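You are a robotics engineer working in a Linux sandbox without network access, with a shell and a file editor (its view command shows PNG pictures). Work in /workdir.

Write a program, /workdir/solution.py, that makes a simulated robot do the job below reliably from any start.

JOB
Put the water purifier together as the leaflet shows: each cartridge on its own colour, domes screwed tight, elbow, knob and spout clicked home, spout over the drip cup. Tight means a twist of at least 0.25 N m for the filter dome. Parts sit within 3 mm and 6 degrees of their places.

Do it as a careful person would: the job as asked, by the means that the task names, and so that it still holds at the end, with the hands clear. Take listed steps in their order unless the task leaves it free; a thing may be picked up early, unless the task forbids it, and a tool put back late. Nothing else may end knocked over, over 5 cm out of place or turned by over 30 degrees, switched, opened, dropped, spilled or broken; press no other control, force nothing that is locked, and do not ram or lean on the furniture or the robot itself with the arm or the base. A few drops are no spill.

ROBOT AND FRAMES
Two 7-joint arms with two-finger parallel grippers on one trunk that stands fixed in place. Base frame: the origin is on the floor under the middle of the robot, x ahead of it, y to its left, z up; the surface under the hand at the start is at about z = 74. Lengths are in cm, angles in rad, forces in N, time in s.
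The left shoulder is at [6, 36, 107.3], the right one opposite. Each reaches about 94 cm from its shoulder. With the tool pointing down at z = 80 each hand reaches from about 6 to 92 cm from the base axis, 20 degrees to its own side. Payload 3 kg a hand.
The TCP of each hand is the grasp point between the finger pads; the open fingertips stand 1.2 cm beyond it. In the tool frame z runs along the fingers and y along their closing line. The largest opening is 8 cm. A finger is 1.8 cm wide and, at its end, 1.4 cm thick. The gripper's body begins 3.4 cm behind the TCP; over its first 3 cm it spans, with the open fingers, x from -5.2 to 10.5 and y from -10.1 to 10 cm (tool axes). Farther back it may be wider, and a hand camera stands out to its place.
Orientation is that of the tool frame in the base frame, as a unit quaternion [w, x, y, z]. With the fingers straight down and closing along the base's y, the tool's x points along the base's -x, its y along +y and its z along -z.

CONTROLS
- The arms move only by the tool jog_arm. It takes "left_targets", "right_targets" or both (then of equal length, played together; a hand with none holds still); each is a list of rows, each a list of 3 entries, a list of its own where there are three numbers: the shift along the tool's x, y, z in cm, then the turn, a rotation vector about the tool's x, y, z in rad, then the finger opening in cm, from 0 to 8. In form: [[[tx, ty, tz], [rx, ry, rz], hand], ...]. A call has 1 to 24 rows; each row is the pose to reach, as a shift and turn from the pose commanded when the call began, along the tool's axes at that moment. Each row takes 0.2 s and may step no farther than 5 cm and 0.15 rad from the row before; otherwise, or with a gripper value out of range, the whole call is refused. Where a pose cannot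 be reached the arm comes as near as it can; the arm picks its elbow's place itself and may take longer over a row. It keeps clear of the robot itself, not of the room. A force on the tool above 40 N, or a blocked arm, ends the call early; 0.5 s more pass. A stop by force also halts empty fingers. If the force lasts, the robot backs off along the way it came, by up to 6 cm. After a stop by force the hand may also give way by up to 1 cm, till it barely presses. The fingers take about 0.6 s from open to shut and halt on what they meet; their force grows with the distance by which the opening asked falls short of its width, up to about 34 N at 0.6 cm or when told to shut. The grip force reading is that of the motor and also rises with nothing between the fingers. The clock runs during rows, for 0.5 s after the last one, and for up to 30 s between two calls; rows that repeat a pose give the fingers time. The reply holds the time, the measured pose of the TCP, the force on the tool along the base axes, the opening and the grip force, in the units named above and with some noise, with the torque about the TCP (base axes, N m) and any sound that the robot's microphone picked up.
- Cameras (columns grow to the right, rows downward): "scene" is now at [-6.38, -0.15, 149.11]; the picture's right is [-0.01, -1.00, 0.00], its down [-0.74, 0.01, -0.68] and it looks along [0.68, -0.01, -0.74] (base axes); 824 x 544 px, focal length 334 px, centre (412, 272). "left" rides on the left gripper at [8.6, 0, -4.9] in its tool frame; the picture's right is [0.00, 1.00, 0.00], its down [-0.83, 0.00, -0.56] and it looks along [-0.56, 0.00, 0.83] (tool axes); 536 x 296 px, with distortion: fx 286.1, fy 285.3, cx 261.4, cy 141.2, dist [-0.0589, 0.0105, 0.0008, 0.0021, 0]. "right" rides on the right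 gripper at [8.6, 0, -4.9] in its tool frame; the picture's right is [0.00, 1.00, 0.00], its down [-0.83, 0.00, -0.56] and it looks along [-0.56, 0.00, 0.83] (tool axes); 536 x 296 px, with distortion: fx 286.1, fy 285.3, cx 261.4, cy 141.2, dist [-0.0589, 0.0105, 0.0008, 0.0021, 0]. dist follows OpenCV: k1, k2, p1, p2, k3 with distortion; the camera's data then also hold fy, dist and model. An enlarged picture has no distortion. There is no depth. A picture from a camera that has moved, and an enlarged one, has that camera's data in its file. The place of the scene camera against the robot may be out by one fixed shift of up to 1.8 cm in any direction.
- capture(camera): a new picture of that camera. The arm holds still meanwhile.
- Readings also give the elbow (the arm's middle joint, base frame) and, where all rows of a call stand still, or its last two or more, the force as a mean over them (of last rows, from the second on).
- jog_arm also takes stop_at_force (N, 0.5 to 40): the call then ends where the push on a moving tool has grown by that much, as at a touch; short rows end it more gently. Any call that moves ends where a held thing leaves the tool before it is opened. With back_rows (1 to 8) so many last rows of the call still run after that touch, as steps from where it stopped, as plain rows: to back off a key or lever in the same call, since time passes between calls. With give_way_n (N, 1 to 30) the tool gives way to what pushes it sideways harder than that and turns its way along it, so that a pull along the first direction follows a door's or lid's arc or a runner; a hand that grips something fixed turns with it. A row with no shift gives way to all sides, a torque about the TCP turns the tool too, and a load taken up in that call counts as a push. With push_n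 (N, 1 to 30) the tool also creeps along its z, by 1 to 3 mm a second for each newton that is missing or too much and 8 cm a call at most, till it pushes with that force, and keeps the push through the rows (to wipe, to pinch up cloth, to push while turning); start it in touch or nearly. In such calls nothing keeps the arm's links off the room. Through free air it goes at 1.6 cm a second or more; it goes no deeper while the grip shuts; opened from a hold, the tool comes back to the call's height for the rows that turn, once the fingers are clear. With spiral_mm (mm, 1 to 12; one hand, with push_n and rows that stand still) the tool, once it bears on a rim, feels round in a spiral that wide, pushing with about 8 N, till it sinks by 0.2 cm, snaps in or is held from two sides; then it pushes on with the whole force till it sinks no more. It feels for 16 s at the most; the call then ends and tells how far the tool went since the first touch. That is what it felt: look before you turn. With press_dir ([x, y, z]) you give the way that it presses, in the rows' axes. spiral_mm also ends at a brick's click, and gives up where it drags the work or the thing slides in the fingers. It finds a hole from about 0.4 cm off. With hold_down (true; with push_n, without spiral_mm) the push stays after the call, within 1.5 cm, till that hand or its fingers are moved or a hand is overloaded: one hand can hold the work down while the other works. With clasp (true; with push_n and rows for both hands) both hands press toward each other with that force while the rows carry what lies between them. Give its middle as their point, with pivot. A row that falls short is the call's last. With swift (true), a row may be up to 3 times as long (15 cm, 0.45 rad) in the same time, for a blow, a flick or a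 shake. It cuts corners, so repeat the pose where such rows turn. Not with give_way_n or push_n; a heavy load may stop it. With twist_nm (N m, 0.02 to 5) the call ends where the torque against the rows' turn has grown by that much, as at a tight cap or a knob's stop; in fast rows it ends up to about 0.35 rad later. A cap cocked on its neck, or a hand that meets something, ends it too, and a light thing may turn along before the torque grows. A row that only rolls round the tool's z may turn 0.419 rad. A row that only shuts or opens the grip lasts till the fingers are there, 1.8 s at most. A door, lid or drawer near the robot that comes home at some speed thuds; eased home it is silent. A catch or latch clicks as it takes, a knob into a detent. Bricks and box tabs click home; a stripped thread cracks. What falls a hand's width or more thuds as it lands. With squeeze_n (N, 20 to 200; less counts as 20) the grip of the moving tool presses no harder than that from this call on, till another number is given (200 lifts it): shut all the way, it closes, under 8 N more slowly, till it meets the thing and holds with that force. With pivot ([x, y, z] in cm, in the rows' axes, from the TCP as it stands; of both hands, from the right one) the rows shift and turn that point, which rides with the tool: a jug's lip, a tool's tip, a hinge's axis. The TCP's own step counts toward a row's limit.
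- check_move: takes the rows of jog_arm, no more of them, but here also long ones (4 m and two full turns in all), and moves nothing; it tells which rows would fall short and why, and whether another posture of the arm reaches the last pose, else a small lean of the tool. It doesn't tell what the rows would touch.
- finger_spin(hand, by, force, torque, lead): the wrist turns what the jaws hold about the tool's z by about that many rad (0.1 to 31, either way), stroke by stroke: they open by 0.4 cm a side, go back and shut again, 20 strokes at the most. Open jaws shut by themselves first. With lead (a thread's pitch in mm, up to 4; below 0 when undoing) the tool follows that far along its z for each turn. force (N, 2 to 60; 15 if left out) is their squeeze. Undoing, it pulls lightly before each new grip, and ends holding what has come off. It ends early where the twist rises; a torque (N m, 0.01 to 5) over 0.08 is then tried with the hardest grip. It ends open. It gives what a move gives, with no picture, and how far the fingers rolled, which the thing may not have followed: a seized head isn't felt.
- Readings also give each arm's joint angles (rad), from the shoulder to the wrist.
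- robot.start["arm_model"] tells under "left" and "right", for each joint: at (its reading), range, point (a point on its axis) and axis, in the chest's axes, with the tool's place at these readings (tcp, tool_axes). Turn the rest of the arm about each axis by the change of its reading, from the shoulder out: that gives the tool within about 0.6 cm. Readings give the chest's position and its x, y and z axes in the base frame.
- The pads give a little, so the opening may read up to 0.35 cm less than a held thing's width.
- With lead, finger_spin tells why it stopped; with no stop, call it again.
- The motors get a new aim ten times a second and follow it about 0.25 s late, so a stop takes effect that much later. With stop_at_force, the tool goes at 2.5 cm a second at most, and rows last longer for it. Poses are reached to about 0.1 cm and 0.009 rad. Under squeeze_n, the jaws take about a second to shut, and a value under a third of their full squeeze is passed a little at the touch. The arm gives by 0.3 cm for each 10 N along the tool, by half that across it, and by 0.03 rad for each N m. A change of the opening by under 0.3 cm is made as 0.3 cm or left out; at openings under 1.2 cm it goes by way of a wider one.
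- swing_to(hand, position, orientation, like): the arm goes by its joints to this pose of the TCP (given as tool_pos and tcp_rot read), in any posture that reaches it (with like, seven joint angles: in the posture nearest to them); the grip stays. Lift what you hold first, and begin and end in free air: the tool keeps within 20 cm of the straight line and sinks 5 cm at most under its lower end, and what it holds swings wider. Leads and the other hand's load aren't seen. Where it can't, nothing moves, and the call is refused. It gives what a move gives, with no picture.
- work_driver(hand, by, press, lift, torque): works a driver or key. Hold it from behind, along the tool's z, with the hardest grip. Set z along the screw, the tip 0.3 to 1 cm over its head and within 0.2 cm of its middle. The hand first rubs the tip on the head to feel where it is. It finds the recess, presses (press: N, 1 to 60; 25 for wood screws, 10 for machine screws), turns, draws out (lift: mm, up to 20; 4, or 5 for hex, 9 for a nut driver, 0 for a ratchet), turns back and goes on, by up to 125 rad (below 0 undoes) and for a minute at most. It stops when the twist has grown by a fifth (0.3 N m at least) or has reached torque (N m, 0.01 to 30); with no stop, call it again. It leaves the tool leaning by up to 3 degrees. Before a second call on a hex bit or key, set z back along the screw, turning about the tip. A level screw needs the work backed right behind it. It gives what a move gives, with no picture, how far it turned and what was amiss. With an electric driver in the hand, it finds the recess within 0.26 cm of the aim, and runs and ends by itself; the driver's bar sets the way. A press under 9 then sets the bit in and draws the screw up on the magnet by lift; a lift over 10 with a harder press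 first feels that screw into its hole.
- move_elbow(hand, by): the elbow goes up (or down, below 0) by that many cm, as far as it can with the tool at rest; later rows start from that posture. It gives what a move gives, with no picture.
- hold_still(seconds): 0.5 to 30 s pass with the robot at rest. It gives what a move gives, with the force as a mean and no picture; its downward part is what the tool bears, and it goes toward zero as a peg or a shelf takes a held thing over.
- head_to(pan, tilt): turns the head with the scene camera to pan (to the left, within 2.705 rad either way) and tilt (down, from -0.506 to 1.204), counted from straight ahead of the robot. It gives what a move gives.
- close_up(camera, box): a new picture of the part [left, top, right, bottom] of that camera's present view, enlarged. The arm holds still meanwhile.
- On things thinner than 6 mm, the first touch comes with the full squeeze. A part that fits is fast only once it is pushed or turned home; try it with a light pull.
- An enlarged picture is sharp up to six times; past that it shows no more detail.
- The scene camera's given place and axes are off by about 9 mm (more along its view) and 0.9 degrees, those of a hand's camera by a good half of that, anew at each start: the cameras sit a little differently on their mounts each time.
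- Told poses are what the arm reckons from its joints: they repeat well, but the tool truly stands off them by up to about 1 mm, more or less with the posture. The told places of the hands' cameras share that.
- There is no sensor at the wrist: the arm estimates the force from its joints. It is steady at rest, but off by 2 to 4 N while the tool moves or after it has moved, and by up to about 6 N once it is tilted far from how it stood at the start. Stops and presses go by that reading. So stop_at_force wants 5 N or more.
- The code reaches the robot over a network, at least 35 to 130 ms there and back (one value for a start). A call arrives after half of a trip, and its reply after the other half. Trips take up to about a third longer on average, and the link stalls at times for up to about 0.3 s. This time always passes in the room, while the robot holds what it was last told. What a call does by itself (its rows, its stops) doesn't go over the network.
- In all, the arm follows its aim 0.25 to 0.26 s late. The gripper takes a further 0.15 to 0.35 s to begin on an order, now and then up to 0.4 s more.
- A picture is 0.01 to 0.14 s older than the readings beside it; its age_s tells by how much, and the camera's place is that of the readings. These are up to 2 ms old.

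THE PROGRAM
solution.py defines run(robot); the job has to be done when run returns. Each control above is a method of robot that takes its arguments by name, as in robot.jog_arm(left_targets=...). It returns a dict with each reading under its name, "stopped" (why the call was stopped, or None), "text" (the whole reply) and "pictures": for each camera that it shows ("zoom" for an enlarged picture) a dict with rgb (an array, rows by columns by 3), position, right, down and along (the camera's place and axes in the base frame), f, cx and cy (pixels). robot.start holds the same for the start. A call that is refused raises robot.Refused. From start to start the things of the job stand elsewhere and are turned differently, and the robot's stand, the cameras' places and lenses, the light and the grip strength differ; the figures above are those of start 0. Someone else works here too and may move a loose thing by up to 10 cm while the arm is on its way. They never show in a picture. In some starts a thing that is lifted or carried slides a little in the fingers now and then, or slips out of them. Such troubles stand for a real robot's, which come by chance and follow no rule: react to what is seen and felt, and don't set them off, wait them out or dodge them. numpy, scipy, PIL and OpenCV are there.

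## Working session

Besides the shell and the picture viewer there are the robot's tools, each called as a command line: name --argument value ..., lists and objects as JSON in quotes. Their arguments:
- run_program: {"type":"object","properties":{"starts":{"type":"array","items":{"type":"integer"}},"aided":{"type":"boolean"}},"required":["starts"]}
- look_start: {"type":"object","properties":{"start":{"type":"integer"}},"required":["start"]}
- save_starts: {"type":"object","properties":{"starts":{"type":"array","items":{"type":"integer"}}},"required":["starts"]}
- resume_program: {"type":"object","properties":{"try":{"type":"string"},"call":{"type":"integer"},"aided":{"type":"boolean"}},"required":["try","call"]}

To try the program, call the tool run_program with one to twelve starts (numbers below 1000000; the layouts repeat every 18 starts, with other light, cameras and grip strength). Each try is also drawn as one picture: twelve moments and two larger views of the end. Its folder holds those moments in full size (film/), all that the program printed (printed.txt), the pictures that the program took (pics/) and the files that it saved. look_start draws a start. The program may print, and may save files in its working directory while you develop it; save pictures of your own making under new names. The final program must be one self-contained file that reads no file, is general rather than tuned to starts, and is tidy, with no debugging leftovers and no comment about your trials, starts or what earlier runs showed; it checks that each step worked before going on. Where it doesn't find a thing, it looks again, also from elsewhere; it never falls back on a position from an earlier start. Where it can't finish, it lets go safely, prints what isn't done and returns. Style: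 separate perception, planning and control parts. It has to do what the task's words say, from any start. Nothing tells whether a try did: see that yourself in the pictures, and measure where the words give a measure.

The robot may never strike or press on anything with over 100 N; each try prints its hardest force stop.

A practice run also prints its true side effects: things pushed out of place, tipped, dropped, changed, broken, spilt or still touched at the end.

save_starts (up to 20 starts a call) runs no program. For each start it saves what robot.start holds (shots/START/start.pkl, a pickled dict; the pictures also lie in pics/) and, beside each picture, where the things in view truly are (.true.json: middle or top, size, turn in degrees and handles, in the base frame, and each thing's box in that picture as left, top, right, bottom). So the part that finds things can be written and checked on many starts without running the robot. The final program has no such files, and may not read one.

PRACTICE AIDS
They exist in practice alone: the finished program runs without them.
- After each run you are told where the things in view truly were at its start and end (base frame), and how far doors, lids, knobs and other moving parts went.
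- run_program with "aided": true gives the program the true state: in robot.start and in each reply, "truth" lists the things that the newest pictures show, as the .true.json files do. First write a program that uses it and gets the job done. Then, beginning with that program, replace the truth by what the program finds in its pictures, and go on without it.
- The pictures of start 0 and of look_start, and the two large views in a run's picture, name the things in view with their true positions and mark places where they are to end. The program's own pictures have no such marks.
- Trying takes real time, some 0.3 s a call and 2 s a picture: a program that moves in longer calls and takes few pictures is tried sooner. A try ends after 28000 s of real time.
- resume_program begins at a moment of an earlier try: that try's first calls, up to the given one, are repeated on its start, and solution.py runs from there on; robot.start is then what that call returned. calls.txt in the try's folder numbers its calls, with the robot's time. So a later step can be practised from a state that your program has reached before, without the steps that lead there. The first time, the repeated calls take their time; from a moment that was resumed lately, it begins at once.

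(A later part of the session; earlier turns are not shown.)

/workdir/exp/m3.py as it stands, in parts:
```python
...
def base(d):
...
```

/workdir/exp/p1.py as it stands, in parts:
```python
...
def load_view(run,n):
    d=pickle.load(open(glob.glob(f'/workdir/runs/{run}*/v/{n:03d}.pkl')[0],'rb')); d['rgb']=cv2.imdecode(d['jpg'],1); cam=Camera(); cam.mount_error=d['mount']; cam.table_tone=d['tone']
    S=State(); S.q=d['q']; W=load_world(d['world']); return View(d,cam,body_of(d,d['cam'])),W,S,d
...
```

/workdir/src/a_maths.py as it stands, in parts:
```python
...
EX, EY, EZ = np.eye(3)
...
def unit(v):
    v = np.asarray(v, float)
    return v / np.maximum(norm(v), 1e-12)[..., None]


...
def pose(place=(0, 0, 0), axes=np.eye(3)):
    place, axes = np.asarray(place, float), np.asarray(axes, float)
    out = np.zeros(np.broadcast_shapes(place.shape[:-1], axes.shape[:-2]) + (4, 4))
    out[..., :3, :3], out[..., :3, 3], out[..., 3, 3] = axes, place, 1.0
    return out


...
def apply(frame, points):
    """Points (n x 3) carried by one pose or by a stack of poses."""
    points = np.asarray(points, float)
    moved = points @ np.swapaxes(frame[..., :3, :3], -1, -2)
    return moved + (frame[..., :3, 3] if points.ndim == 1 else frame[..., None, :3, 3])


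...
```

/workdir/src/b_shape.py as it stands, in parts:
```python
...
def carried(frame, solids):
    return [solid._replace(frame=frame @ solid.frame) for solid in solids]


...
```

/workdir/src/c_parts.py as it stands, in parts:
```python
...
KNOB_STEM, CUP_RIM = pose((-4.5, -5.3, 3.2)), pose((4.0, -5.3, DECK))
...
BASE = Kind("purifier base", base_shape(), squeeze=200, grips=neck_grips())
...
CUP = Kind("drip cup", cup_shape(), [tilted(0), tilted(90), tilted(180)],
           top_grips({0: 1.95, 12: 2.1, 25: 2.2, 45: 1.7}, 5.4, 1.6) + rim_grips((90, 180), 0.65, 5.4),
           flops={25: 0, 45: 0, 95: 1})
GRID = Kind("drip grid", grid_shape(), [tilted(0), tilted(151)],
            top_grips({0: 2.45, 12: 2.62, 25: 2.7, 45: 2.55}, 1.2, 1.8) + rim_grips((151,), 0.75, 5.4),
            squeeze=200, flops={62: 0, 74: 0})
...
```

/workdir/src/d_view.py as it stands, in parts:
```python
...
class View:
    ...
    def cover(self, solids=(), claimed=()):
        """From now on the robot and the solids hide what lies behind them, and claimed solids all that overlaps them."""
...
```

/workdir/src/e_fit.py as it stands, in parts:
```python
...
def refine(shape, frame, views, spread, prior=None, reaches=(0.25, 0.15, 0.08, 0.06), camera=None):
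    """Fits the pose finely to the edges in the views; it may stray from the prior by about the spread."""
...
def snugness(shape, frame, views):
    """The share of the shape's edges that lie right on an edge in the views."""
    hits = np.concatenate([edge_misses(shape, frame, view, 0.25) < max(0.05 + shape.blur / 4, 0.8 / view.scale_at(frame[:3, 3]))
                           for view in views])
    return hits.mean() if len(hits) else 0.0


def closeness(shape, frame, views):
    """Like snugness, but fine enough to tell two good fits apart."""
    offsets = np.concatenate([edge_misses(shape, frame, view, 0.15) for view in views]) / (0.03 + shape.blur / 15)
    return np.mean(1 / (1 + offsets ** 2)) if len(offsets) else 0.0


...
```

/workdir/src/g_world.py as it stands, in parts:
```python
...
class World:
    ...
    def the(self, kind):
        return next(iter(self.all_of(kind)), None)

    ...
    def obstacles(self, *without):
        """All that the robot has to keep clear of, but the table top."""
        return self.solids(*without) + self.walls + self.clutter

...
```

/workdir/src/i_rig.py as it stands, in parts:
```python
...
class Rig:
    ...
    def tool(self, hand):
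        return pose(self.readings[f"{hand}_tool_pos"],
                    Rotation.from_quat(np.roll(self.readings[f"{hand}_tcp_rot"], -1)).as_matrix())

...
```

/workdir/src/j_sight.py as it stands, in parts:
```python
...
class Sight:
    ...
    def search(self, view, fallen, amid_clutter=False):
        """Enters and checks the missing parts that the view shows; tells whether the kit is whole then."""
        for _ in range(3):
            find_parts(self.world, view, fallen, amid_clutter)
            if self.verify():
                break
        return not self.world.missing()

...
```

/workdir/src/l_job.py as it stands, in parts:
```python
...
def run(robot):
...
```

```bash
cd /workdir && sed -n '135,216p' src/e_fit.py; sed -n '1,75p' src/d_view.py
```

```text
    return np.r_[apply(frame, centre) - apply(reference, centre), turn_vector(frame[:3, :3] @ reference[:3, :3].T)]


def misplacement(shape, frame, place):
    """The shift and the turn by which a pose is off a place, leaving out turns that do not matter."""
    return offset_of(unspun(frame, place) if shape.fold > 1 else frame, place, shape.centre)


def adjust(shape, frame, all_seen, prior, spread, tolerance, camera=None):
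    """The pose that best explains the sightings; with a camera, its mount's error is found as well."""
    stiffness = 1 / np.maximum(np.r_[spread, camera.mount_spread if camera else np.zeros(6)], 1e-5) ** 2
    for softness in (3, 2, 1, 1):
        centre = apply(frame, shape.centre)
        drift = offset_of(camera.mount_error, np.eye(4), np.zeros(3)) if camera else np.zeros(6)
        normal, pull = np.diag(stiffness), -stiffness * np.r_[offset_of(frame, prior, shape.centre), drift]
        for seen in all_seen:
            points, planes = apply(frame, seen.points), seen.planes @ seen.view.frame[:3, :3].T
            told_points, told_planes = (vectors @ seen.view.told[:3, :3] for vectors in (points - seen.view.eye, planes))
            mine = seen.view.camera is camera
            rows = np.hstack([planes, np.cross(points - centre, planes),
                              -told_planes * mine, -np.cross(told_points, told_planes) * mine])
            miss = misses(frame, seen)
            weights = seen.weights / (1 + (miss / (softness * max(tolerance, 0.7 / seen.view.scale_at(centre)))) ** 2) ** 2
            normal, pull = normal + rows.T @ (rows * weights[:, None]), pull - rows.T @ (weights * miss)
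        step = np.linalg.solve(normal, pull)
        frame = nudged(frame, step[:6], centre)
        if camera:
            camera.mount_error = nudged(camera.mount_error, step[6:])
    return frame


def refine(shape, frame, views, spread, prior=None, reaches=(0.25, 0.15, 0.08, 0.06), camera=None):
    """Fits the pose finely to the edges in the views; it may stray from the prior by about the spread."""
    prior = frame if prior is None else prior
    for reach in reaches:
        all_seen = [sightings(shape, frame, view, reach) for view in views]
        frame = adjust(shape, frame, all_seen, prior, spread, reach / 3, camera)
    return frame


def edge_misses(shape, frame, view, reach):
    """By how many cm each edge of the shape misses an edge in the view; endless where there is none."""
    seen = sightings(shape, frame, view, reach)
    return np.where(seen.weights > 0, np.abs(misses(frame, seen)), np.inf)


def snugness(shape, frame, views):
    """The share of the shape's edges that lie right on an edge in the views."""
    hits = np.concatenate([edge_misses(shape, frame, view, 0.25) < max(0.05 + shape.blur / 4, 0.8 / view.scale_at(frame[:3, 3]))
                           for view in views])
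    return hits.mean() if len(hits) else 0.0


def closeness(shape, frame, views):
    """Like snugness, but fine enough to tell two good fits apart."""
    offsets = np.concatenate([edge_misses(shape, frame, view, 0.15) for view in views]) / (0.03 + shape.blur / 15)
    return np.mean(1 / (1 + offsets ** 2)) if len(offsets) else 0.0


def judged(shape, frame, views, tolerance=0.1):
    score, share = scores(shape, frame[None], views, tolerance)
    return Match(frame, float(score[0]), float(share[0]))


def best_fit(shape, guesses, views, spread, count=4):
    """The best match that grows from the best few of the guesses, which may be off by the spread."""
    coarse = max(1.2 * spread[0], 0.15)
    values = scores(shape, guesses, views, coarse)[0]
    tolerances = np.geomspace(coarse, 0.12, 5 if coarse < 0.6 else 7)
    starts = climb(shape, distinct(shape, guesses, values, count, 0.6 + 0.1 * shape.size), views, spread, tolerances)
    values = scores(shape, starts, views, 0.12)[0]
    fits = [refine(shape, start, views, 1.5 * np.asarray(spread)) for start in starts[values >= 0.8 * values.max()]]
    return max((judged(shape, frame, views) for frame in fits), key=lambda match: match.score)


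def wary_fit(shape, expected, guesses, views, spread, widest):
    """The match near the expected pose, unless one that grows from the guesses fits the edges clearly better."""
    starts = distinct(shape, guesses, scores(shape, guesses, views, 0.15)[0], 8, 0.3)
    fits = [refine(shape, expected, views, spread)] + [refine(shape, start, views, widest, expected) for start in (expected, *starts)]
    worths = [closeness(shape, fit, views) - 0.06 * norm(misplacement(shape, fit, expected) * (1, 1, 1, 5, 5, 5)) for fit in fits]
    worths[0] += 0.07
    return judged(shape, fits[np.argmax(worths)], views)
# ======================================================================================
# Perception: pictures
# ======================================================================================

DEPTH_STEP = 4          # pixels to a cell of a view's depth map
DECK_TONE = (0.72, -0.58, 0.13)
EDGE_WAYS = 8           # directions that edges are sorted into


def tones_of(rgb):
    """Brightness, warmth and greenness of colours; light and exposure only shift them."""
    red, green, blue = np.moveaxis(np.log(np.asarray(rgb, np.float32) + 6), -1, 0)
    return np.stack([(red + green + blue) / 3, red - blue, green - 0.7 * red - 0.3 * blue], -1)


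class Camera:
    """What has been learnt about one camera: how it sits on its mount and how it tints the table."""

    def __init__(self, shift=0.5, tilt=0.01):
        self.mount_error, self.mount_spread = np.eye(4), np.repeat([shift, tilt], 3)
        self.table_tone = None


class View:
    """One picture, with its camera's pose and the robot's body as it stood then."""

    def __init__(self, picture, camera, body=()):
        self.camera = camera
        self.rgb = np.asarray(picture["rgb"])
        self.height, self.width = self.rgb.shape[:2]
        self.f, self.middle = picture["f"], np.array([picture["cx"], picture["cy"]]) - 0.5
        axes = np.column_stack([picture["right"], picture["down"], picture["along"]])
        self.told = pose(picture["position"], turn(turn_vector(axes)))
        smooth = cv2.GaussianBlur(self.rgb.astype(np.float32), (0, 0), 0.9)
        self.contrast = np.log(smooth + 0.25 * smooth.mean() + 4)
        self.tones = tones_of(smooth)
        self.depth = np.full((self.height // DEPTH_STEP + 1, self.width // DEPTH_STEP + 1), np.inf, np.float32)
        self.edge_maps, self.layers = {}, {}
        self.table_tone = self.gauged_tone()
        self.body_depth = self.depth.copy()
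        self.body_depth, self.layers = self.cover(body).depth.copy(), {}

    def gauged_tone(self):
        """The tone that the table has at this picture's exposure."""
        tones, known = self.tones[::6, ::6].reshape(-1, 3), self.camera.table_tone
        if known is None:
            return None
        for offset, least in (((0, 0, 0), 0.03), (DECK_TONE, 0.05)):
            alike = np.all(np.abs(tones - known - offset)[:, 1:] < (0.16, 0.03), 1)
            if alike.mean() > least:
                return np.float32([np.median(tones[alike, 0]) - offset[0], *known[1:]])
        return np.float32([tones[:, 0].mean() - 0.2, *known[1:]])

    def learn_table_tone(self, points):
        """Takes the commonest tone at the points for the table's."""
        tones, seen = self.tones_at(points)
        tones = tones[seen][spread_over(600, seen.sum())]
        alike = np.all(np.abs(tones[:, None] - tones) < (0.4, 0.12, 0.025), -1)
        self.table_tone = self.camera.table_tone = np.median(tones[alike[alike.sum(1).argmax()]], 0)

    @property
    def frame(self):
        return self.told @ self.camera.mount_error

    @property
    def eye(self):
        return self.frame[:3, 3]

    def scale_at(self, point):
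        """Pixels to the centimetre."""
        return self.f / max(apply(inverse(self.frame), point)[2], 1.0)

    def project(self, points):
        """Pixels and depths of points."""
        local = apply(inverse(self.frame), points)
```

```bash
cd /workdir && cat > exp/cupseat.py <<'EOF'
from p1 import *
import re
for f in sorted(glob.glob('/workdir/runs/0[34][05-7]*/log.txt')):
    L=open(f).read().split('\n'); run=f.split('/')[3]
    for i,l in enumerate(L):
        m=re.search(r'seat #(\d+) drip cup.* \[(.*?)\] tilt',l)
        if not m: continue
        left=next((x.split()[2] for x in L[i:i+14] if x.split()[1:2]==['left']),'?')
        v,W,S,d=load_view(run,int(m[1])); hand=d['cam']; tool=d['tool'][hand]; cup=W.the(CUP); base=W.the(BASE); grid=W.the(GRID)
        g=re.search(r'\[(.*?)\] tilt',L[i-1]); c=apply(tool,np.array(eval(g[1]))); G=pose(c-GRID.shape.centre)
        held=carried(G,GRID.shape.solids); sp=(0.1,0.1,0.002,0,0,0.002)
        v.cover(W.obstacles(base,grid),held); fits=[refine(BASE.shape,base.pose,[v],sp)]
        if snugness(BASE.shape,fits[0],[v])<.7: fits+=[refine(BASE.shape,pose(s)@base.pose,[v],sp) for s in .35*np.array([EX,EY,-EX,-EY])]
        B=max(fits,key=lambda fr:snugness(BASE.shape,fr,[v])+.08*(fr is fits[0])); sn=snugness(BASE.shape,B,[v])
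        nom=B@CUP_RIM; v.cover(W.obstacles(cup,grid),held)
        C=refine(CUP.shape,nom,[v],(.06,.06,.002,0,0,0),reaches=(.15,.1,.06))
        old=np.array(eval(m[2]))[:2]; R=np.array([unit(tool[:2,0]),unit(tool[:2,1])])
        print(run,m[1],'left',left,'sn %.2f'%sn,'prior',(R@(cup.pose-nom)[:2,3]).round(2),'old',(R@(old-nom[:2,3])).round(2),'new',(R@(C-nom)[:2,3]).round(2),'%.2f'%snugness(CUP.shape,C,[v]))
EOF
cd exp && python3 cupseat.py
```

```text
035_start72 314 left -0.02 sn 0.84 prior [-0.   -0.03] old [0.13 0.02] new [0.13 0.02] 0.81
035_start76 351 left -0.02 sn 0.73 prior [0.05 0.04] old [ 0.01 -0.02] new [ 0.01 -0.01] 0.85
035_start83 308 left -0.00 sn 0.74 prior [-0.   -0.02] old [0.13 0.02] new [0.12 0.02] 0.85
035_start87 320 left -0.06 sn 0.78 prior [ 0.07 -0.06] old [0.03 0.  ] new [0.01 0.01] 0.77
036_start92 311 left -0.04 sn 0.69 prior [-0.02 -0.07] old [-0.01  0.01] new [-0.    0.01] 0.75
036_start93 314 left -0.02 sn 0.81 prior [-0.   -0.01] old [-0.01 -0.  ] new [-0.01 -0.  ] 0.87
036_start98 329 left -0.03 sn 0.79 prior [ 0.01 -0.02] old [0.13 0.02] new [0.12 0.02] 0.82
037_start84 334 left 0.09 sn 0.78 prior [0.09 0.07] old [-0.03  0.07] new [-0.03  0.07] 0.75
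037_start85 362 left 0.01 sn 0.74 prior [-0.04 -0.04] old [0.15 0.05] new [0.13 0.05] 0.66
037_start86 332 left 0.01 sn 0.83 prior [ 0.1  -0.03] old [-0.06  0.02] new [-0.06  0.01] 0.78
037_start88 314 left -0.01 sn 0.75 prior [0.01 0.01] old [ 0.04 -0.05] new [ 0.03 -0.05] 0.68
037_start89 417 left -0.03 sn 0.83 prior [0.   0.06] old [-0.03  0.04] new [-0.02  0.03] 0.81
037_start99 351 left -0.13 sn 0.78 prior [-0.01 -0.04] old [ 0.12 -0.03] new [ 0.11 -0.02] 0.63
040_start109 346 left 0.46 sn 0.83 prior [ 0.12 -0.02] old [0.52 0.02] new [-0.14  0.06] 0.72
040_start109 348 left 0.08 sn 0.85 prior [0.53 0.03] old [0.4  0.18] new [-0.07 -0.  ] 1.00
040_start109 364 left 0.55 sn 0.80 prior [-0.46 -0.1 ] old [-0.85 -0.1 ] new [0.05 0.02] 0.18
040_start109 366 left 0.13 sn 0.82 prior [-0.87 -0.1 ] old [-0.91 -0.13] new [ 0.03 -0.05] 0.24
040_start109 382 left 0.47 sn 0.83 prior [-0.7   0.19] old [-1.13  0.16] new [-0.05  0.12] 0.68
040_start109 384 left 0.23 sn 0.78 prior [-1.13  0.17] old [-1.19  0.14] new [-0.11  0.09] 0.69
040_start109 466 left -0.06 sn 0.83 prior [-0.14  0.13] old [ 0.02 -0.01] new [ 0.02 -0.03] 0.80
040_start113 316 left -0.11 sn 0.79 prior [-0.02 -0.13] old [ 0.06 -0.07] new [ 0.05 -0.06] 0.84
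040_start114 291 left -0.00 sn 0.74 prior [-0.03  0.04] old [0.07 0.  ] new [ 0.07 -0.01] 0.78
040_start115 300 left -0.01 sn 0.89 prior [ 0.04 -0.02] old [0.22 0.12] new [-0.12  0.05] 0.60
040_start127 349 left 0.00 sn 0.88 prior [ 0.04 -0.  ] old [-0.06 -0.01] new [-0.05 -0.01] 0.57
040_start133 333 left -0.03 sn 0.80 prior [-0.   -0.02] old [0.15 0.04] new [0.14 0.04] 0.80
```

```bash
cd /workdir/exp && python3 - <<'EOF'
s=open('cupseat.py').read()
s=s[:s.index("        C=refine(CUP")]+'''        old=np.array(eval(m[2]))[:2]; R=np.array([unit(tool[:2,0]),unit(tool[:2,1])])
        Cs=[refine(CUP.shape,pose(s)@nom,[v],sp,reaches=(.15,.1,.06)) for s in .2*np.array([0*EX,EX,EY,-EX,-EY])]; out={}
        for C in Cs: out[tuple((R@(C-nom)[:2,3]).round(1).tolist())]='%.2f/%.2f'%(snugness(CUP.shape,C,[v]),closeness(CUP.shape,C,[v]))
        print(run[9:],m[1],left,'old',(R@(old-nom[:2,3])).round(2),out)
'''
open('cupseat2.py','w').write(s)
EOF
python3 cupseat2.py
```

```text
72 314 -0.02 old [0.13 0.02] {(0.1, 0.0): '0.84/0.67', (-0.2, -0.1): '0.32/0.35', (-0.1, 0.2): '0.35/0.43', (0.1, -0.3): '0.33/0.34'}
76 351 -0.02 old [ 0.01 -0.02] {(0.0, -0.0): '0.81/0.60', (-0.0, 0.3): '0.38/0.35', (0.1, -0.1): '0.29/0.34'}
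83 308 -0.00 old [0.13 0.02] {(0.1, 0.0): '0.87/0.72', (-0.2, 0.0): '0.31/0.32', (-0.0, 0.1): '0.37/0.33', (-0.1, -0.2): '0.40/0.42'}
87 320 -0.06 old [0.03 0.  ] {(0.0, 0.0): '0.62/0.49', (0.1, 0.0): '0.62/0.53', (-0.2, -0.3): '0.44/0.39'}
92 311 -0.04 old [-0.01  0.01] {(-0.0, 0.0): '0.81/0.59', (0.0, 0.1): '0.61/0.57', (0.0, -0.2): '0.31/0.39'}
93 314 -0.02 old [-0.01 -0.  ] {(-0.0, -0.0): '0.64/0.52'}
98 329 -0.03 old [0.13 0.02] {(0.1, 0.0): '0.83/0.70', (-0.1, -0.1): '0.34/0.37', (-0.1, 0.2): '0.33/0.37', (0.1, -0.2): '0.19/0.31'}
84 334 0.09 old [-0.03  0.07] {(-0.0, 0.1): '0.78/0.73', (-0.0, -0.2): '0.39/0.42'}
85 362 0.01 old [0.15 0.05] {(0.1, 0.1): '0.68/0.65', (-0.1, 0.1): '0.38/0.39', (0.2, 0.1): '0.69/0.66', (0.2, 0.0): '0.68/0.66', (-0.1, -0.1): '0.37/0.40'}
86 332 0.01 old [-0.06  0.02] {(-0.1, 0.0): '0.75/0.77', (0.2, -0.1): '0.25/0.35'}
88 314 -0.01 old [ 0.04 -0.05] {(0.0, -0.1): '0.74/0.63', (-0.0, 0.2): '0.37/0.37', (0.1, -0.1): '0.81/0.61'}
89 417 -0.03 old [-0.03  0.04] {(-0.0, 0.0): '0.85/0.64', (-0.0, 0.1): '0.82/0.62', (0.1, 0.0): '0.38/0.43', (-0.0, -0.2): '0.33/0.40'}
99 351 -0.13 old [ 0.12 -0.03] {(0.1, -0.0): '0.64/0.54', (-0.2, -0.1): '0.33/0.34', (-0.1, 0.2): '0.42/0.41', (0.1, -0.1): '0.63/0.53'}
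109 346 0.46 old [0.52 0.02] {(-0.1, 0.1): '0.72/0.73', (0.1, -0.2): '0.50/0.43', (-0.2, 0.0): '0.68/0.60', (0.2, 0.2): '0.54/0.43'}
109 348 0.08 old [0.4  0.18] {(0.1, 0.1): '0.76/0.64', (0.0, -0.2): '0.68/0.54', (-0.1, -0.0): '1.00/0.81'}
109 364 0.55 old [-0.85 -0.1 ] {(0.1, 0.0): '0.32/0.28', (-0.1, 0.0): '0.35/0.40', (0.1, 0.3): '0.47/0.44', (0.2, -0.1): '0.76/0.70', (-0.1, -0.2): '0.31/0.42'}
109 366 0.13 old [-0.91 -0.13] {(0.0, -0.1): '0.29/0.34', (-0.1, 0.0): '0.35/0.36', (0.1, 0.3): '0.42/0.45', (0.1, -0.1): '0.70/0.62', (-0.0, -0.2): '0.21/0.39'}
109 382 0.47 old [-1.13  0.16] {(-0.1, 0.1): '0.71/0.64', (0.0, 0.2): '0.54/0.42', (0.2, -0.1): '0.45/0.45', (-0.1, -0.2): '0.34/0.38'}
109 384 0.23 old [-1.19  0.14] {(-0.1, 0.1): '0.77/0.63', (0.1, 0.2): '0.36/0.36', (0.2, -0.0): '0.53/0.49', (-0.1, -0.2): '0.21/0.28'}
109 466 -0.06 old [ 0.02 -0.01] {(0.0, -0.0): '0.80/0.64', (-0.2, 0.1): '0.22/0.32', (0.1, 0.1): '0.35/0.32', (0.0, -0.1): '0.79/0.60'}
113 316 -0.11 old [ 0.06 -0.07] {(0.1, -0.1): '0.83/0.66', (-0.1, 0.0): '0.36/0.36', (-0.0, 0.3): '0.43/0.39'}
114 291 -0.00 old [0.07 0.  ] {(0.1, -0.0): '0.78/0.67', (-0.1, -0.0): '0.39/0.37', (-0.0, 0.2): '0.22/0.30', (-0.1, -0.3): '0.48/0.46'}
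115 300 -0.01 old [0.22 0.12] {(-0.1, 0.1): '0.58/0.58', (0.1, -0.2): '0.44/0.44', (-0.2, -0.0): '0.42/0.38', (0.2, 0.1): '0.48/0.48'}
127 349 0.00 old [-0.06 -0.01] {(-0.1, -0.0): '0.59/0.58', (0.2, -0.2): '0.51/0.44', (0.2, 0.2): '0.50/0.44'}
133 333 -0.03 old [0.15 0.04] {(0.1, 0.0): '0.76/0.63', (-0.1, 0.0): '0.23/0.37', (-0.0, 0.2): '0.28/0.39', (0.2, 0.0): '0.79/0.64', (-0.0, -0.2): '0.53/0.45'}
```

```bash
cd /workdir && ls && wc -l src/*.py
```

```text
build.py
exp
pics
runs
shots
solution.py
src
start0
survey.py
   105 src/a_maths.py
   215 src/b_shape.py
   274 src/c_parts.py
   177 src/d_view.py
   216 src/e_fit.py
   138 src/f_arm.py
   358 src/g_world.py
   473 src/h_plan.py
   132 src/h_tactics.py
   218 src/i_rig.py
   294 src/j_sight.py
   273 src/k_skills.py
   136 src/l_job.py
    72 src/z_dev.py
  3081 total
```

```bash
cd /workdir && cat src/j_sight.py
```

```text
# ======================================================================================
# Perception: choosing where to look, and keeping the world up to date
# ======================================================================================

BASE_MARKS = np.array([frame[:3, 3] for frame in (*NECKS, ELBOW_SOCKET, SPOUT_SOCKET, KNOB_STEM, CUP_RIM)])
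WORK_AREA = np.array([(x, y, z) for x in (-58, 45) for y in (-36, 32) for z in (0, 8)])      # round the base
ON_THE_TABLE = np.array([1, 1, 0.01, 3e-4, 3e-4, 0.1])       # how the base's pose may be off, for each cm of shift


class Sight:
    """Finds things with all three cameras."""

    def __init__(self, rig, world, planner):
        self.rig, self.world, self.planner = rig, world, planner

    # ---- Views ----

    def go_and_look(self, points, distance, hands=HANDS, earlier=(), then=None, thing=None, apart=0.6):
        """Takes a hand to where it sees the points well; returns that hand."""
        choices = []
        for hand in sorted(hands, key=lambda hand: hand != self.rig.busy_hand):
            if not choices or choices[0][0] > 2.5:
                marks = points[spread_over(9, len(points))]
                cost, posture = self.planner.viewpoint(hand, marks, distance, earlier, then, thing, apart)
                choices.append((cost + 1.5 * (hand != self.rig.busy_hand), hand, posture))
        _, hand, posture = min(choices, key=lambda choice: choice[0])
        if posture is None:
            raise Setback("no place to look from")
        self.rig.travel(self.planner, hand, posture)
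        return hand

    def focus(self, views, thing):
        """Lets everything but the thing hide what lies behind it in the views."""
        held = [solid for hand, load in self.rig.loads.items() if load
                for solid in carried(self.rig.tool(hand) @ load.frame, load.thing.kind.shape.solids)]
        return [view.cover(self.world.obstacles(thing, *self.planner.held_things()), held) for view in views]

    def close_views(self, thing, visit=None):
        """Views of a part from two sides, taken on the way to a visit if one is planned."""
        hands, then, views = [visit.hand] if visit else HANDS, visit and visit.posture, []
        for _ in range(2):
            try:
                hands = [self.go_and_look(thing.hull, 14 + 1.5 * thing.kind.shape.size, hands, views, then, thing)]
            except Setback:
                if not views:
                    raise
                break
            views += self.focus([self.rig.hand_view(hands[0], thing.hull, 2.5)], thing)
        return views

    # ---- The base and the cameras ----

    def find_fixtures(self):
        """Finds the base, the leaflet and the table in a wide view."""
        world, view = self.world, self.rig.scene_view()
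        if view.table_tone is None:
            view.learn_table_tone(flat_grid((40, -35), (85, 35), 1, TABLE_Z).reshape(-1, 3))
        world.things = [thing for thing in world.things if thing.kind is not LEAFLET]
        if not (world.the(BASE) or find_fixture(world, BASE, view)):
            raise Setback("the purifier's base is not in sight")
        find_fixture(world, LEAFLET, view)
        find_table(world, view)
        return view

    def measure_base(self, hand, doubt, calibrating=False):
        """Measures the base from several sides. While calibrating, that also tells how the hand's camera sits."""
        world, camera = self.world, self.rig.cameras[hand] if calibrating else None
        base, views, close_ups, seen = world.the(BASE), [], [], []
        spread = ON_THE_TABLE * (3.0 if doubt else 0.04)
        for distance in (30, 22, 22, 24, 26, 28):
            view = self.rig.hand_view(self.go_and_look(apply(base.pose, BASE_MARKS), distance, [hand], views, apart=1.0))
            if view.table_tone is None:
                view.cover(claimed=world.solids()).learn_table_tone(world.table_points(0.7, 3))
            views += self.focus([view], base)
            match = best_fit(BASE.shape, self.guesses_round(base, max(doubt, 0.5)), [view], (0.3, 0.3, 0.3, 0.008, 0.008, 0.015), 3)
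            log_match("calibrate", BASE, match, [view])  # DEV
            marks = apply(match.pose, BASE_MARKS)
            marks = marks[view.shows(marks)]
            if match.score < LIKELY or not len(marks):
                continue
            for mark in marks[np.argsort(view.project(marks)[0][:, 0])][np.unique([0, len(marks) // 2, len(marks) - 1])]:
                close_ups += self.focus([self.rig.hand_view(hand, mark[None], 4.5)], base)
                near = refine(BASE.shape, match.pose, close_ups[-1:], (0.1, 0.1, 0.1, 0.002, 0.002, 0.004), reaches=(0.12, 0.08))
                seen.append(sightings(BASE.shape, near, close_ups[-1], 0.06))
            prior, doubt = pose((*base.pose[:2, 3], TABLE_Z), turn(turn_vector(base.pose[:3, :3])[2] * EZ)), 1.0
            world.move(base, adjust(BASE.shape, base.pose, seen, prior, spread, 1.0, camera))
            if len(close_ups) >= (11 if calibrating else 5):
                world.move(base, refine(BASE.shape, base.pose, close_ups, spread, prior, (0.12, 0.08, 0.06), camera))
                log_match("calibrated", BASE, judged(BASE.shape, base.pose, close_ups), close_ups)  # DEV
                if camera: say("mount", offset_of(camera.mount_error, np.eye(4), np.zeros(3)).round(3), "rms", [round(float(np.median(np.abs(misses(base.pose, s)))), 3) for s in seen])  # DEV
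                world.doubt = 0.0
                return
        raise Setback(f"the {hand} camera does not show the base well")

    def hands_by_nearness(self, thing):
        return sorted(HANDS, key=lambda hand: norm(self.rig.arms[hand].shoulder - thing.centre))

    def guesses_round(self, thing, reach):
        """The thing's pose, shifted and turned on its support by up to about that much."""
        shifts = flat_grid((-reach, -reach), (reach, reach), 0.4).reshape(-1, 3)
        turns = np.outer(np.linspace(-1, 1, 2 * int(reach) + 1) * 0.025 * int(reach), EZ)
        return nudged(thing.pose, np.array([(*shift, *twist) for shift in shifts for twist in turns]), thing.centre)

    def calibrate_scene(self, view):
        """Puts the scene camera right by the base, whose pose is known."""
        base = self.world.the(BASE)
        match = best_fit(BASE.shape, self.guesses_round(base, 6.0), [view], (0.4, 0.4, 0.5, 0.01, 0.01, 0.02), 2)
        adjust(BASE.shape, base.pose, [sightings(BASE.shape, match.pose, view, 0.1)], base.pose, np.zeros(6), 3, view.camera)
        refine(BASE.shape, base.pose, [view], np.zeros(6), camera=view.camera)
        log_match("scene", BASE, judged(BASE.shape, base.pose, [view]), [view])  # DEV

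    def survey(self):
        """The first look round: fixtures, cameras and parts."""
        world = self.world
        world.things, world.doubt = [], FIRST_DOUBT
        with suppress(Setback):
            self.find_fixtures()
        self.rig.park(self.planner)
        world.things = []
        self.find_fixtures()
        mosaic = self.rig.mosaic(apply(world.the(BASE).pose, WORK_AREA))
        wide = self.rig.scene_view()
        for hand in self.hands_by_nearness(world.the(BASE)):
            self.measure_base(hand, 1.5 * world.doubt, calibrating=True)
        self.calibrate_scene(mosaic)
        world.things = [world.the(BASE)]
        find_fixture(world, LEAFLET, wide)
        find_table(world, wide)
        for kind in (BOARD, BLOCK):
            find_fixture(world, kind, mosaic)
        self.read_paint(mosaic)
        find_parts(world, mosaic)
        fit_wall(world, mosaic)
        self.complete(mosaic)
        world.clutter = clutter_in(world, wide)

    def read_paint(self, view):
        """Reads which colour is painted round each neck."""
        base, tones = self.world.the(BASE), []
        circle = apply(spin(np.linspace(0, 2 * np.pi, 60)), np.array([np.mean(PAINT_RADII), 0, DECK - NECKS[0][2, 3]]))
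        for neck in NECKS:
            values, seen = view.cover(base.solids).tones_at(apply(base.pose @ neck, circle))
            tones.append(np.median(values[seen] if seen.any() else values, 0))
        brightness, warmth, _ = np.transpose(tones)
        orange = int(warmth.argmax())
        black, white = sorted(set(range(3)) - {orange}, key=lambda index: brightness[index])
        self.world.paint = {black: "black", white: "white", orange: "orange"}

    # ---- Parts ----

    def verify(self):
        """Checks the doubtful parts from close by; tells whether all of them were there."""
        count = len(self.world.parts)
        for part in self.world.parts:
            if part.score < SURE and not self.inspect(part):
                self.world.discard(part)
        return len(self.world.parts) == count

    def search(self, view, fallen, amid_clutter=False):
        """Enters and checks the missing parts that the view shows; tells whether the kit is whole then."""
        for _ in range(3):
            find_parts(self.world, view, fallen, amid_clutter)
            if self.verify():
                break
        return not self.world.missing()

    def complete(self, view, fallen=False):
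        """Enters the missing parts that the view shows, and looks from above for the rest."""
        world, base = self.world, self.world.the(BASE)
        spots = world.table_points(3.0, 1.0)
        spots = spots[(np.abs(apply(inverse(base.pose), spots) - WORK_AREA.mean(0)) < np.ptp(WORK_AREA, axis=0)).all(1)
                      & (norm(spots - base.centre) < 62)]
        unseen = np.where(view.cover(world.obstacles()).shows(spots + EZ / 2), 0.1, 1.0)
        unseen *= np.where(np.min([distances(solid, spots + 0.2 * EZ) for solid in world.solids()], 0) > 0, 1, 0.1)
        unseen *= ramp(norm(spots - base.centre), 75, 35)
        near, views = norm(spots[:, None] - spots) < 13, [view]
        for _ in range(14):
            if self.search(views[-1], fallen):
                return
            patch = near[(near @ unseen).argmax()]
            with suppress(Setback):
                views.append(self.rig.hand_view(self.go_and_look(spots[patch], 32), spots[patch], 4))
                unseen[views[-1].cover(world.obstacles()).shows(spots + EZ / 2)] *= 0.05
            unseen[patch] *= 0.2
        for view in reversed(views):
            if self.search(view, fallen, amid_clutter=True):
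                return

    def review(self):
        """Checks from afar where everything is, and finds again what has moved."""
        world = self.world
        self.rig.park(self.planner)
        mosaic = self.rig.mosaic(apply(world.the(BASE).pose, WORK_AREA))
        for kind in (BASE, BOARD, BLOCK):
            fixture = world.the(kind)
            if fixture is None or fixture.score < SURE or self.contradicts(mosaic, fixture):
                find_fixture(world, kind, mosaic)
                if kind is BASE:
                    self.measure_base(self.hands_by_nearness(fixture)[0], 1.0)
                    fixture.score = 1.0
        for part in world.parts:
            if self.contradicts(mosaic, part, 0.25 if part.home else 0.4):
                part.score = 0.0
            if part.home and part.score < SURE:
                self.check_seat(part)
        world.mirages = []
        self.complete(mosaic, fallen=True)

    def inspect(self, thing, visit=None):
        """Measures a part's pose in two close views; tells whether it was there."""
        views = self.close_views(thing, visit)
        match = local_fit(self.world, thing, views)
        log_match("inspect", thing.kind, match, views)  # DEV
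        if not borne_out(thing.kind, match, views):
            return False
        thing.pose, thing.score = match.pose, 1.0
        self.world.clutter = [box for box in self.world.clutter if distances(box, thing.centre) > 1.0]
        return True

    def refresh(self, thing, visit):
        """Measures a part on the way to a visit, and any other that seems to have moved."""
        thing.score = 0.0
        self.inspect(thing, visit)
        self.watch(self.rig.busy_hand)
        for part in self.world.parts:
            if part.score < SURE and (part is thing or not self.inspect(part)):
                raise Setback(f"the {part.kind.name} is not where it was")

    def watch(self, hand):
        """Takes a wide look, and comes to doubt the loose parts that it should show and does not."""
        view, held = self.rig.hand_view(hand), self.planner.held_things()
        for part in self.world.parts:
            if not part.home and part not in held and norm(part.centre - view.eye) < 50:
                match = judged(part.kind.shape, part.pose, self.focus([view], part), 0.25)
                if match.share > 0.6 and match.score < .25: say('watch', DEVLOG['n'], part.kind.name, '%.2f' % match.score)  # DEV
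                if match.share > 0.6 and match.score < 0.4 * LIKELY:
                    part.score = 0.0

    # ---- Checks ----

    def match_in(self, views, thing, spread=0.15):
        """How a thing's pose fits the views, once it has been put right a little."""
        shape, sway = thing.kind.shape, spread / thing.kind.shape.size
        match = judged(shape, refine(shape, thing.pose, self.focus(views, thing), np.repeat([spread, sway], 3)), views)
        log_match("glance", thing.kind, match, views, thing.pose)  # DEV
        return match

    def contradicts(self, view, thing, tolerance=0.4):
        """Whether the view shows the thing's place, and the thing is not there."""
        shape, match = thing.kind.shape, self.match_in([view], thing)
        absent = match.score < 0.7 * LIKELY and snugness(shape, match.pose, [view]) < 0.5
        return match.share > 0.3 and (absent or norm(apply(match.pose, shape.centre) - thing.centre) > tolerance)

    def confirm(self, hand, thing):
        """Makes sure that a thing is still where it was measured."""
        if self.contradicts(self.rig.hand_view(hand, thing.hull), thing):
            thing.score = 0.0
            raise Setback(f"the {thing.kind.name} has moved")

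    def check_seat(self, part):
        """Measures a fitted part against the base from two sides; if it is off its place, it counts as loose again."""
        base, shape, views = self.world.the(BASE), part.kind.shape, self.close_views(part)
        self.measure_seat(self.rig.busy_hand, base, np.array([*part.centre[:2], TABLE_Z + DECK]))
        match = seated_fit(shape, part.pose, self.focus(views, part))
        offset = misplacement(shape, match.pose, part.pose)
        log_match("check", part.kind, match, views, part.pose)  # DEV
        astray = norm(offset[:3]) > 0.3 or norm(offset[3:]) > np.radians(6)
        if match.share > 0.4 and (astray or snugness(shape, match.pose, views) < 0.4):
            part.home, part.pose, part.score = None, match.pose, 0.0
        else:
            part.score = 1.0

    def measure_load(self, hand):
        """Measures how the part sits in the fingers."""
        load, tool = self.rig.loads[hand], self.rig.tool(hand)
        shape = load.thing.kind.shape
        view = self.rig.hand_view(hand, apply(tool @ load.frame, shape.hull))
        view.told = inverse(tool) @ view.told
        match = held_fit(shape, load.frame, view)
        log_match("in hand", load.thing.kind, match, [view], load.frame)  # DEV
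        if snugness(shape, match.pose, [view]) > 0.4:
            self.rig.loads[hand] = load._replace(frame=match.pose)

    def measure_seat(self, hand, seat, around):
        """Measures a seat's pose round a point, as the hand sees it past its load."""
        shape, spread = seat.kind.shape, (0.1, 0.1, 0.002, 0, 0, 0.002)
        views = self.focus([self.rig.hand_view(hand, around + flat_grid((-3, -3), (3, 3), 3).reshape(-1, 3), 3)], seat)
        fits = [refine(shape, seat.pose, views, spread)]
        if snugness(shape, fits[0], views) < 0.7:
            fits += [refine(shape, pose(shift) @ seat.pose, views, spread) for shift in 0.35 * np.array([EX, EY, -EX, -EY])]
        frame = max(fits, key=lambda frame: snugness(shape, frame, views) + 0.08 * (frame is fits[0]))
        log_match("seat", seat.kind, judged(shape, frame, views), views, seat.pose)  # DEV
        if snugness(shape, frame, views) > 0.6:
            self.world.move(seat, frame)
```

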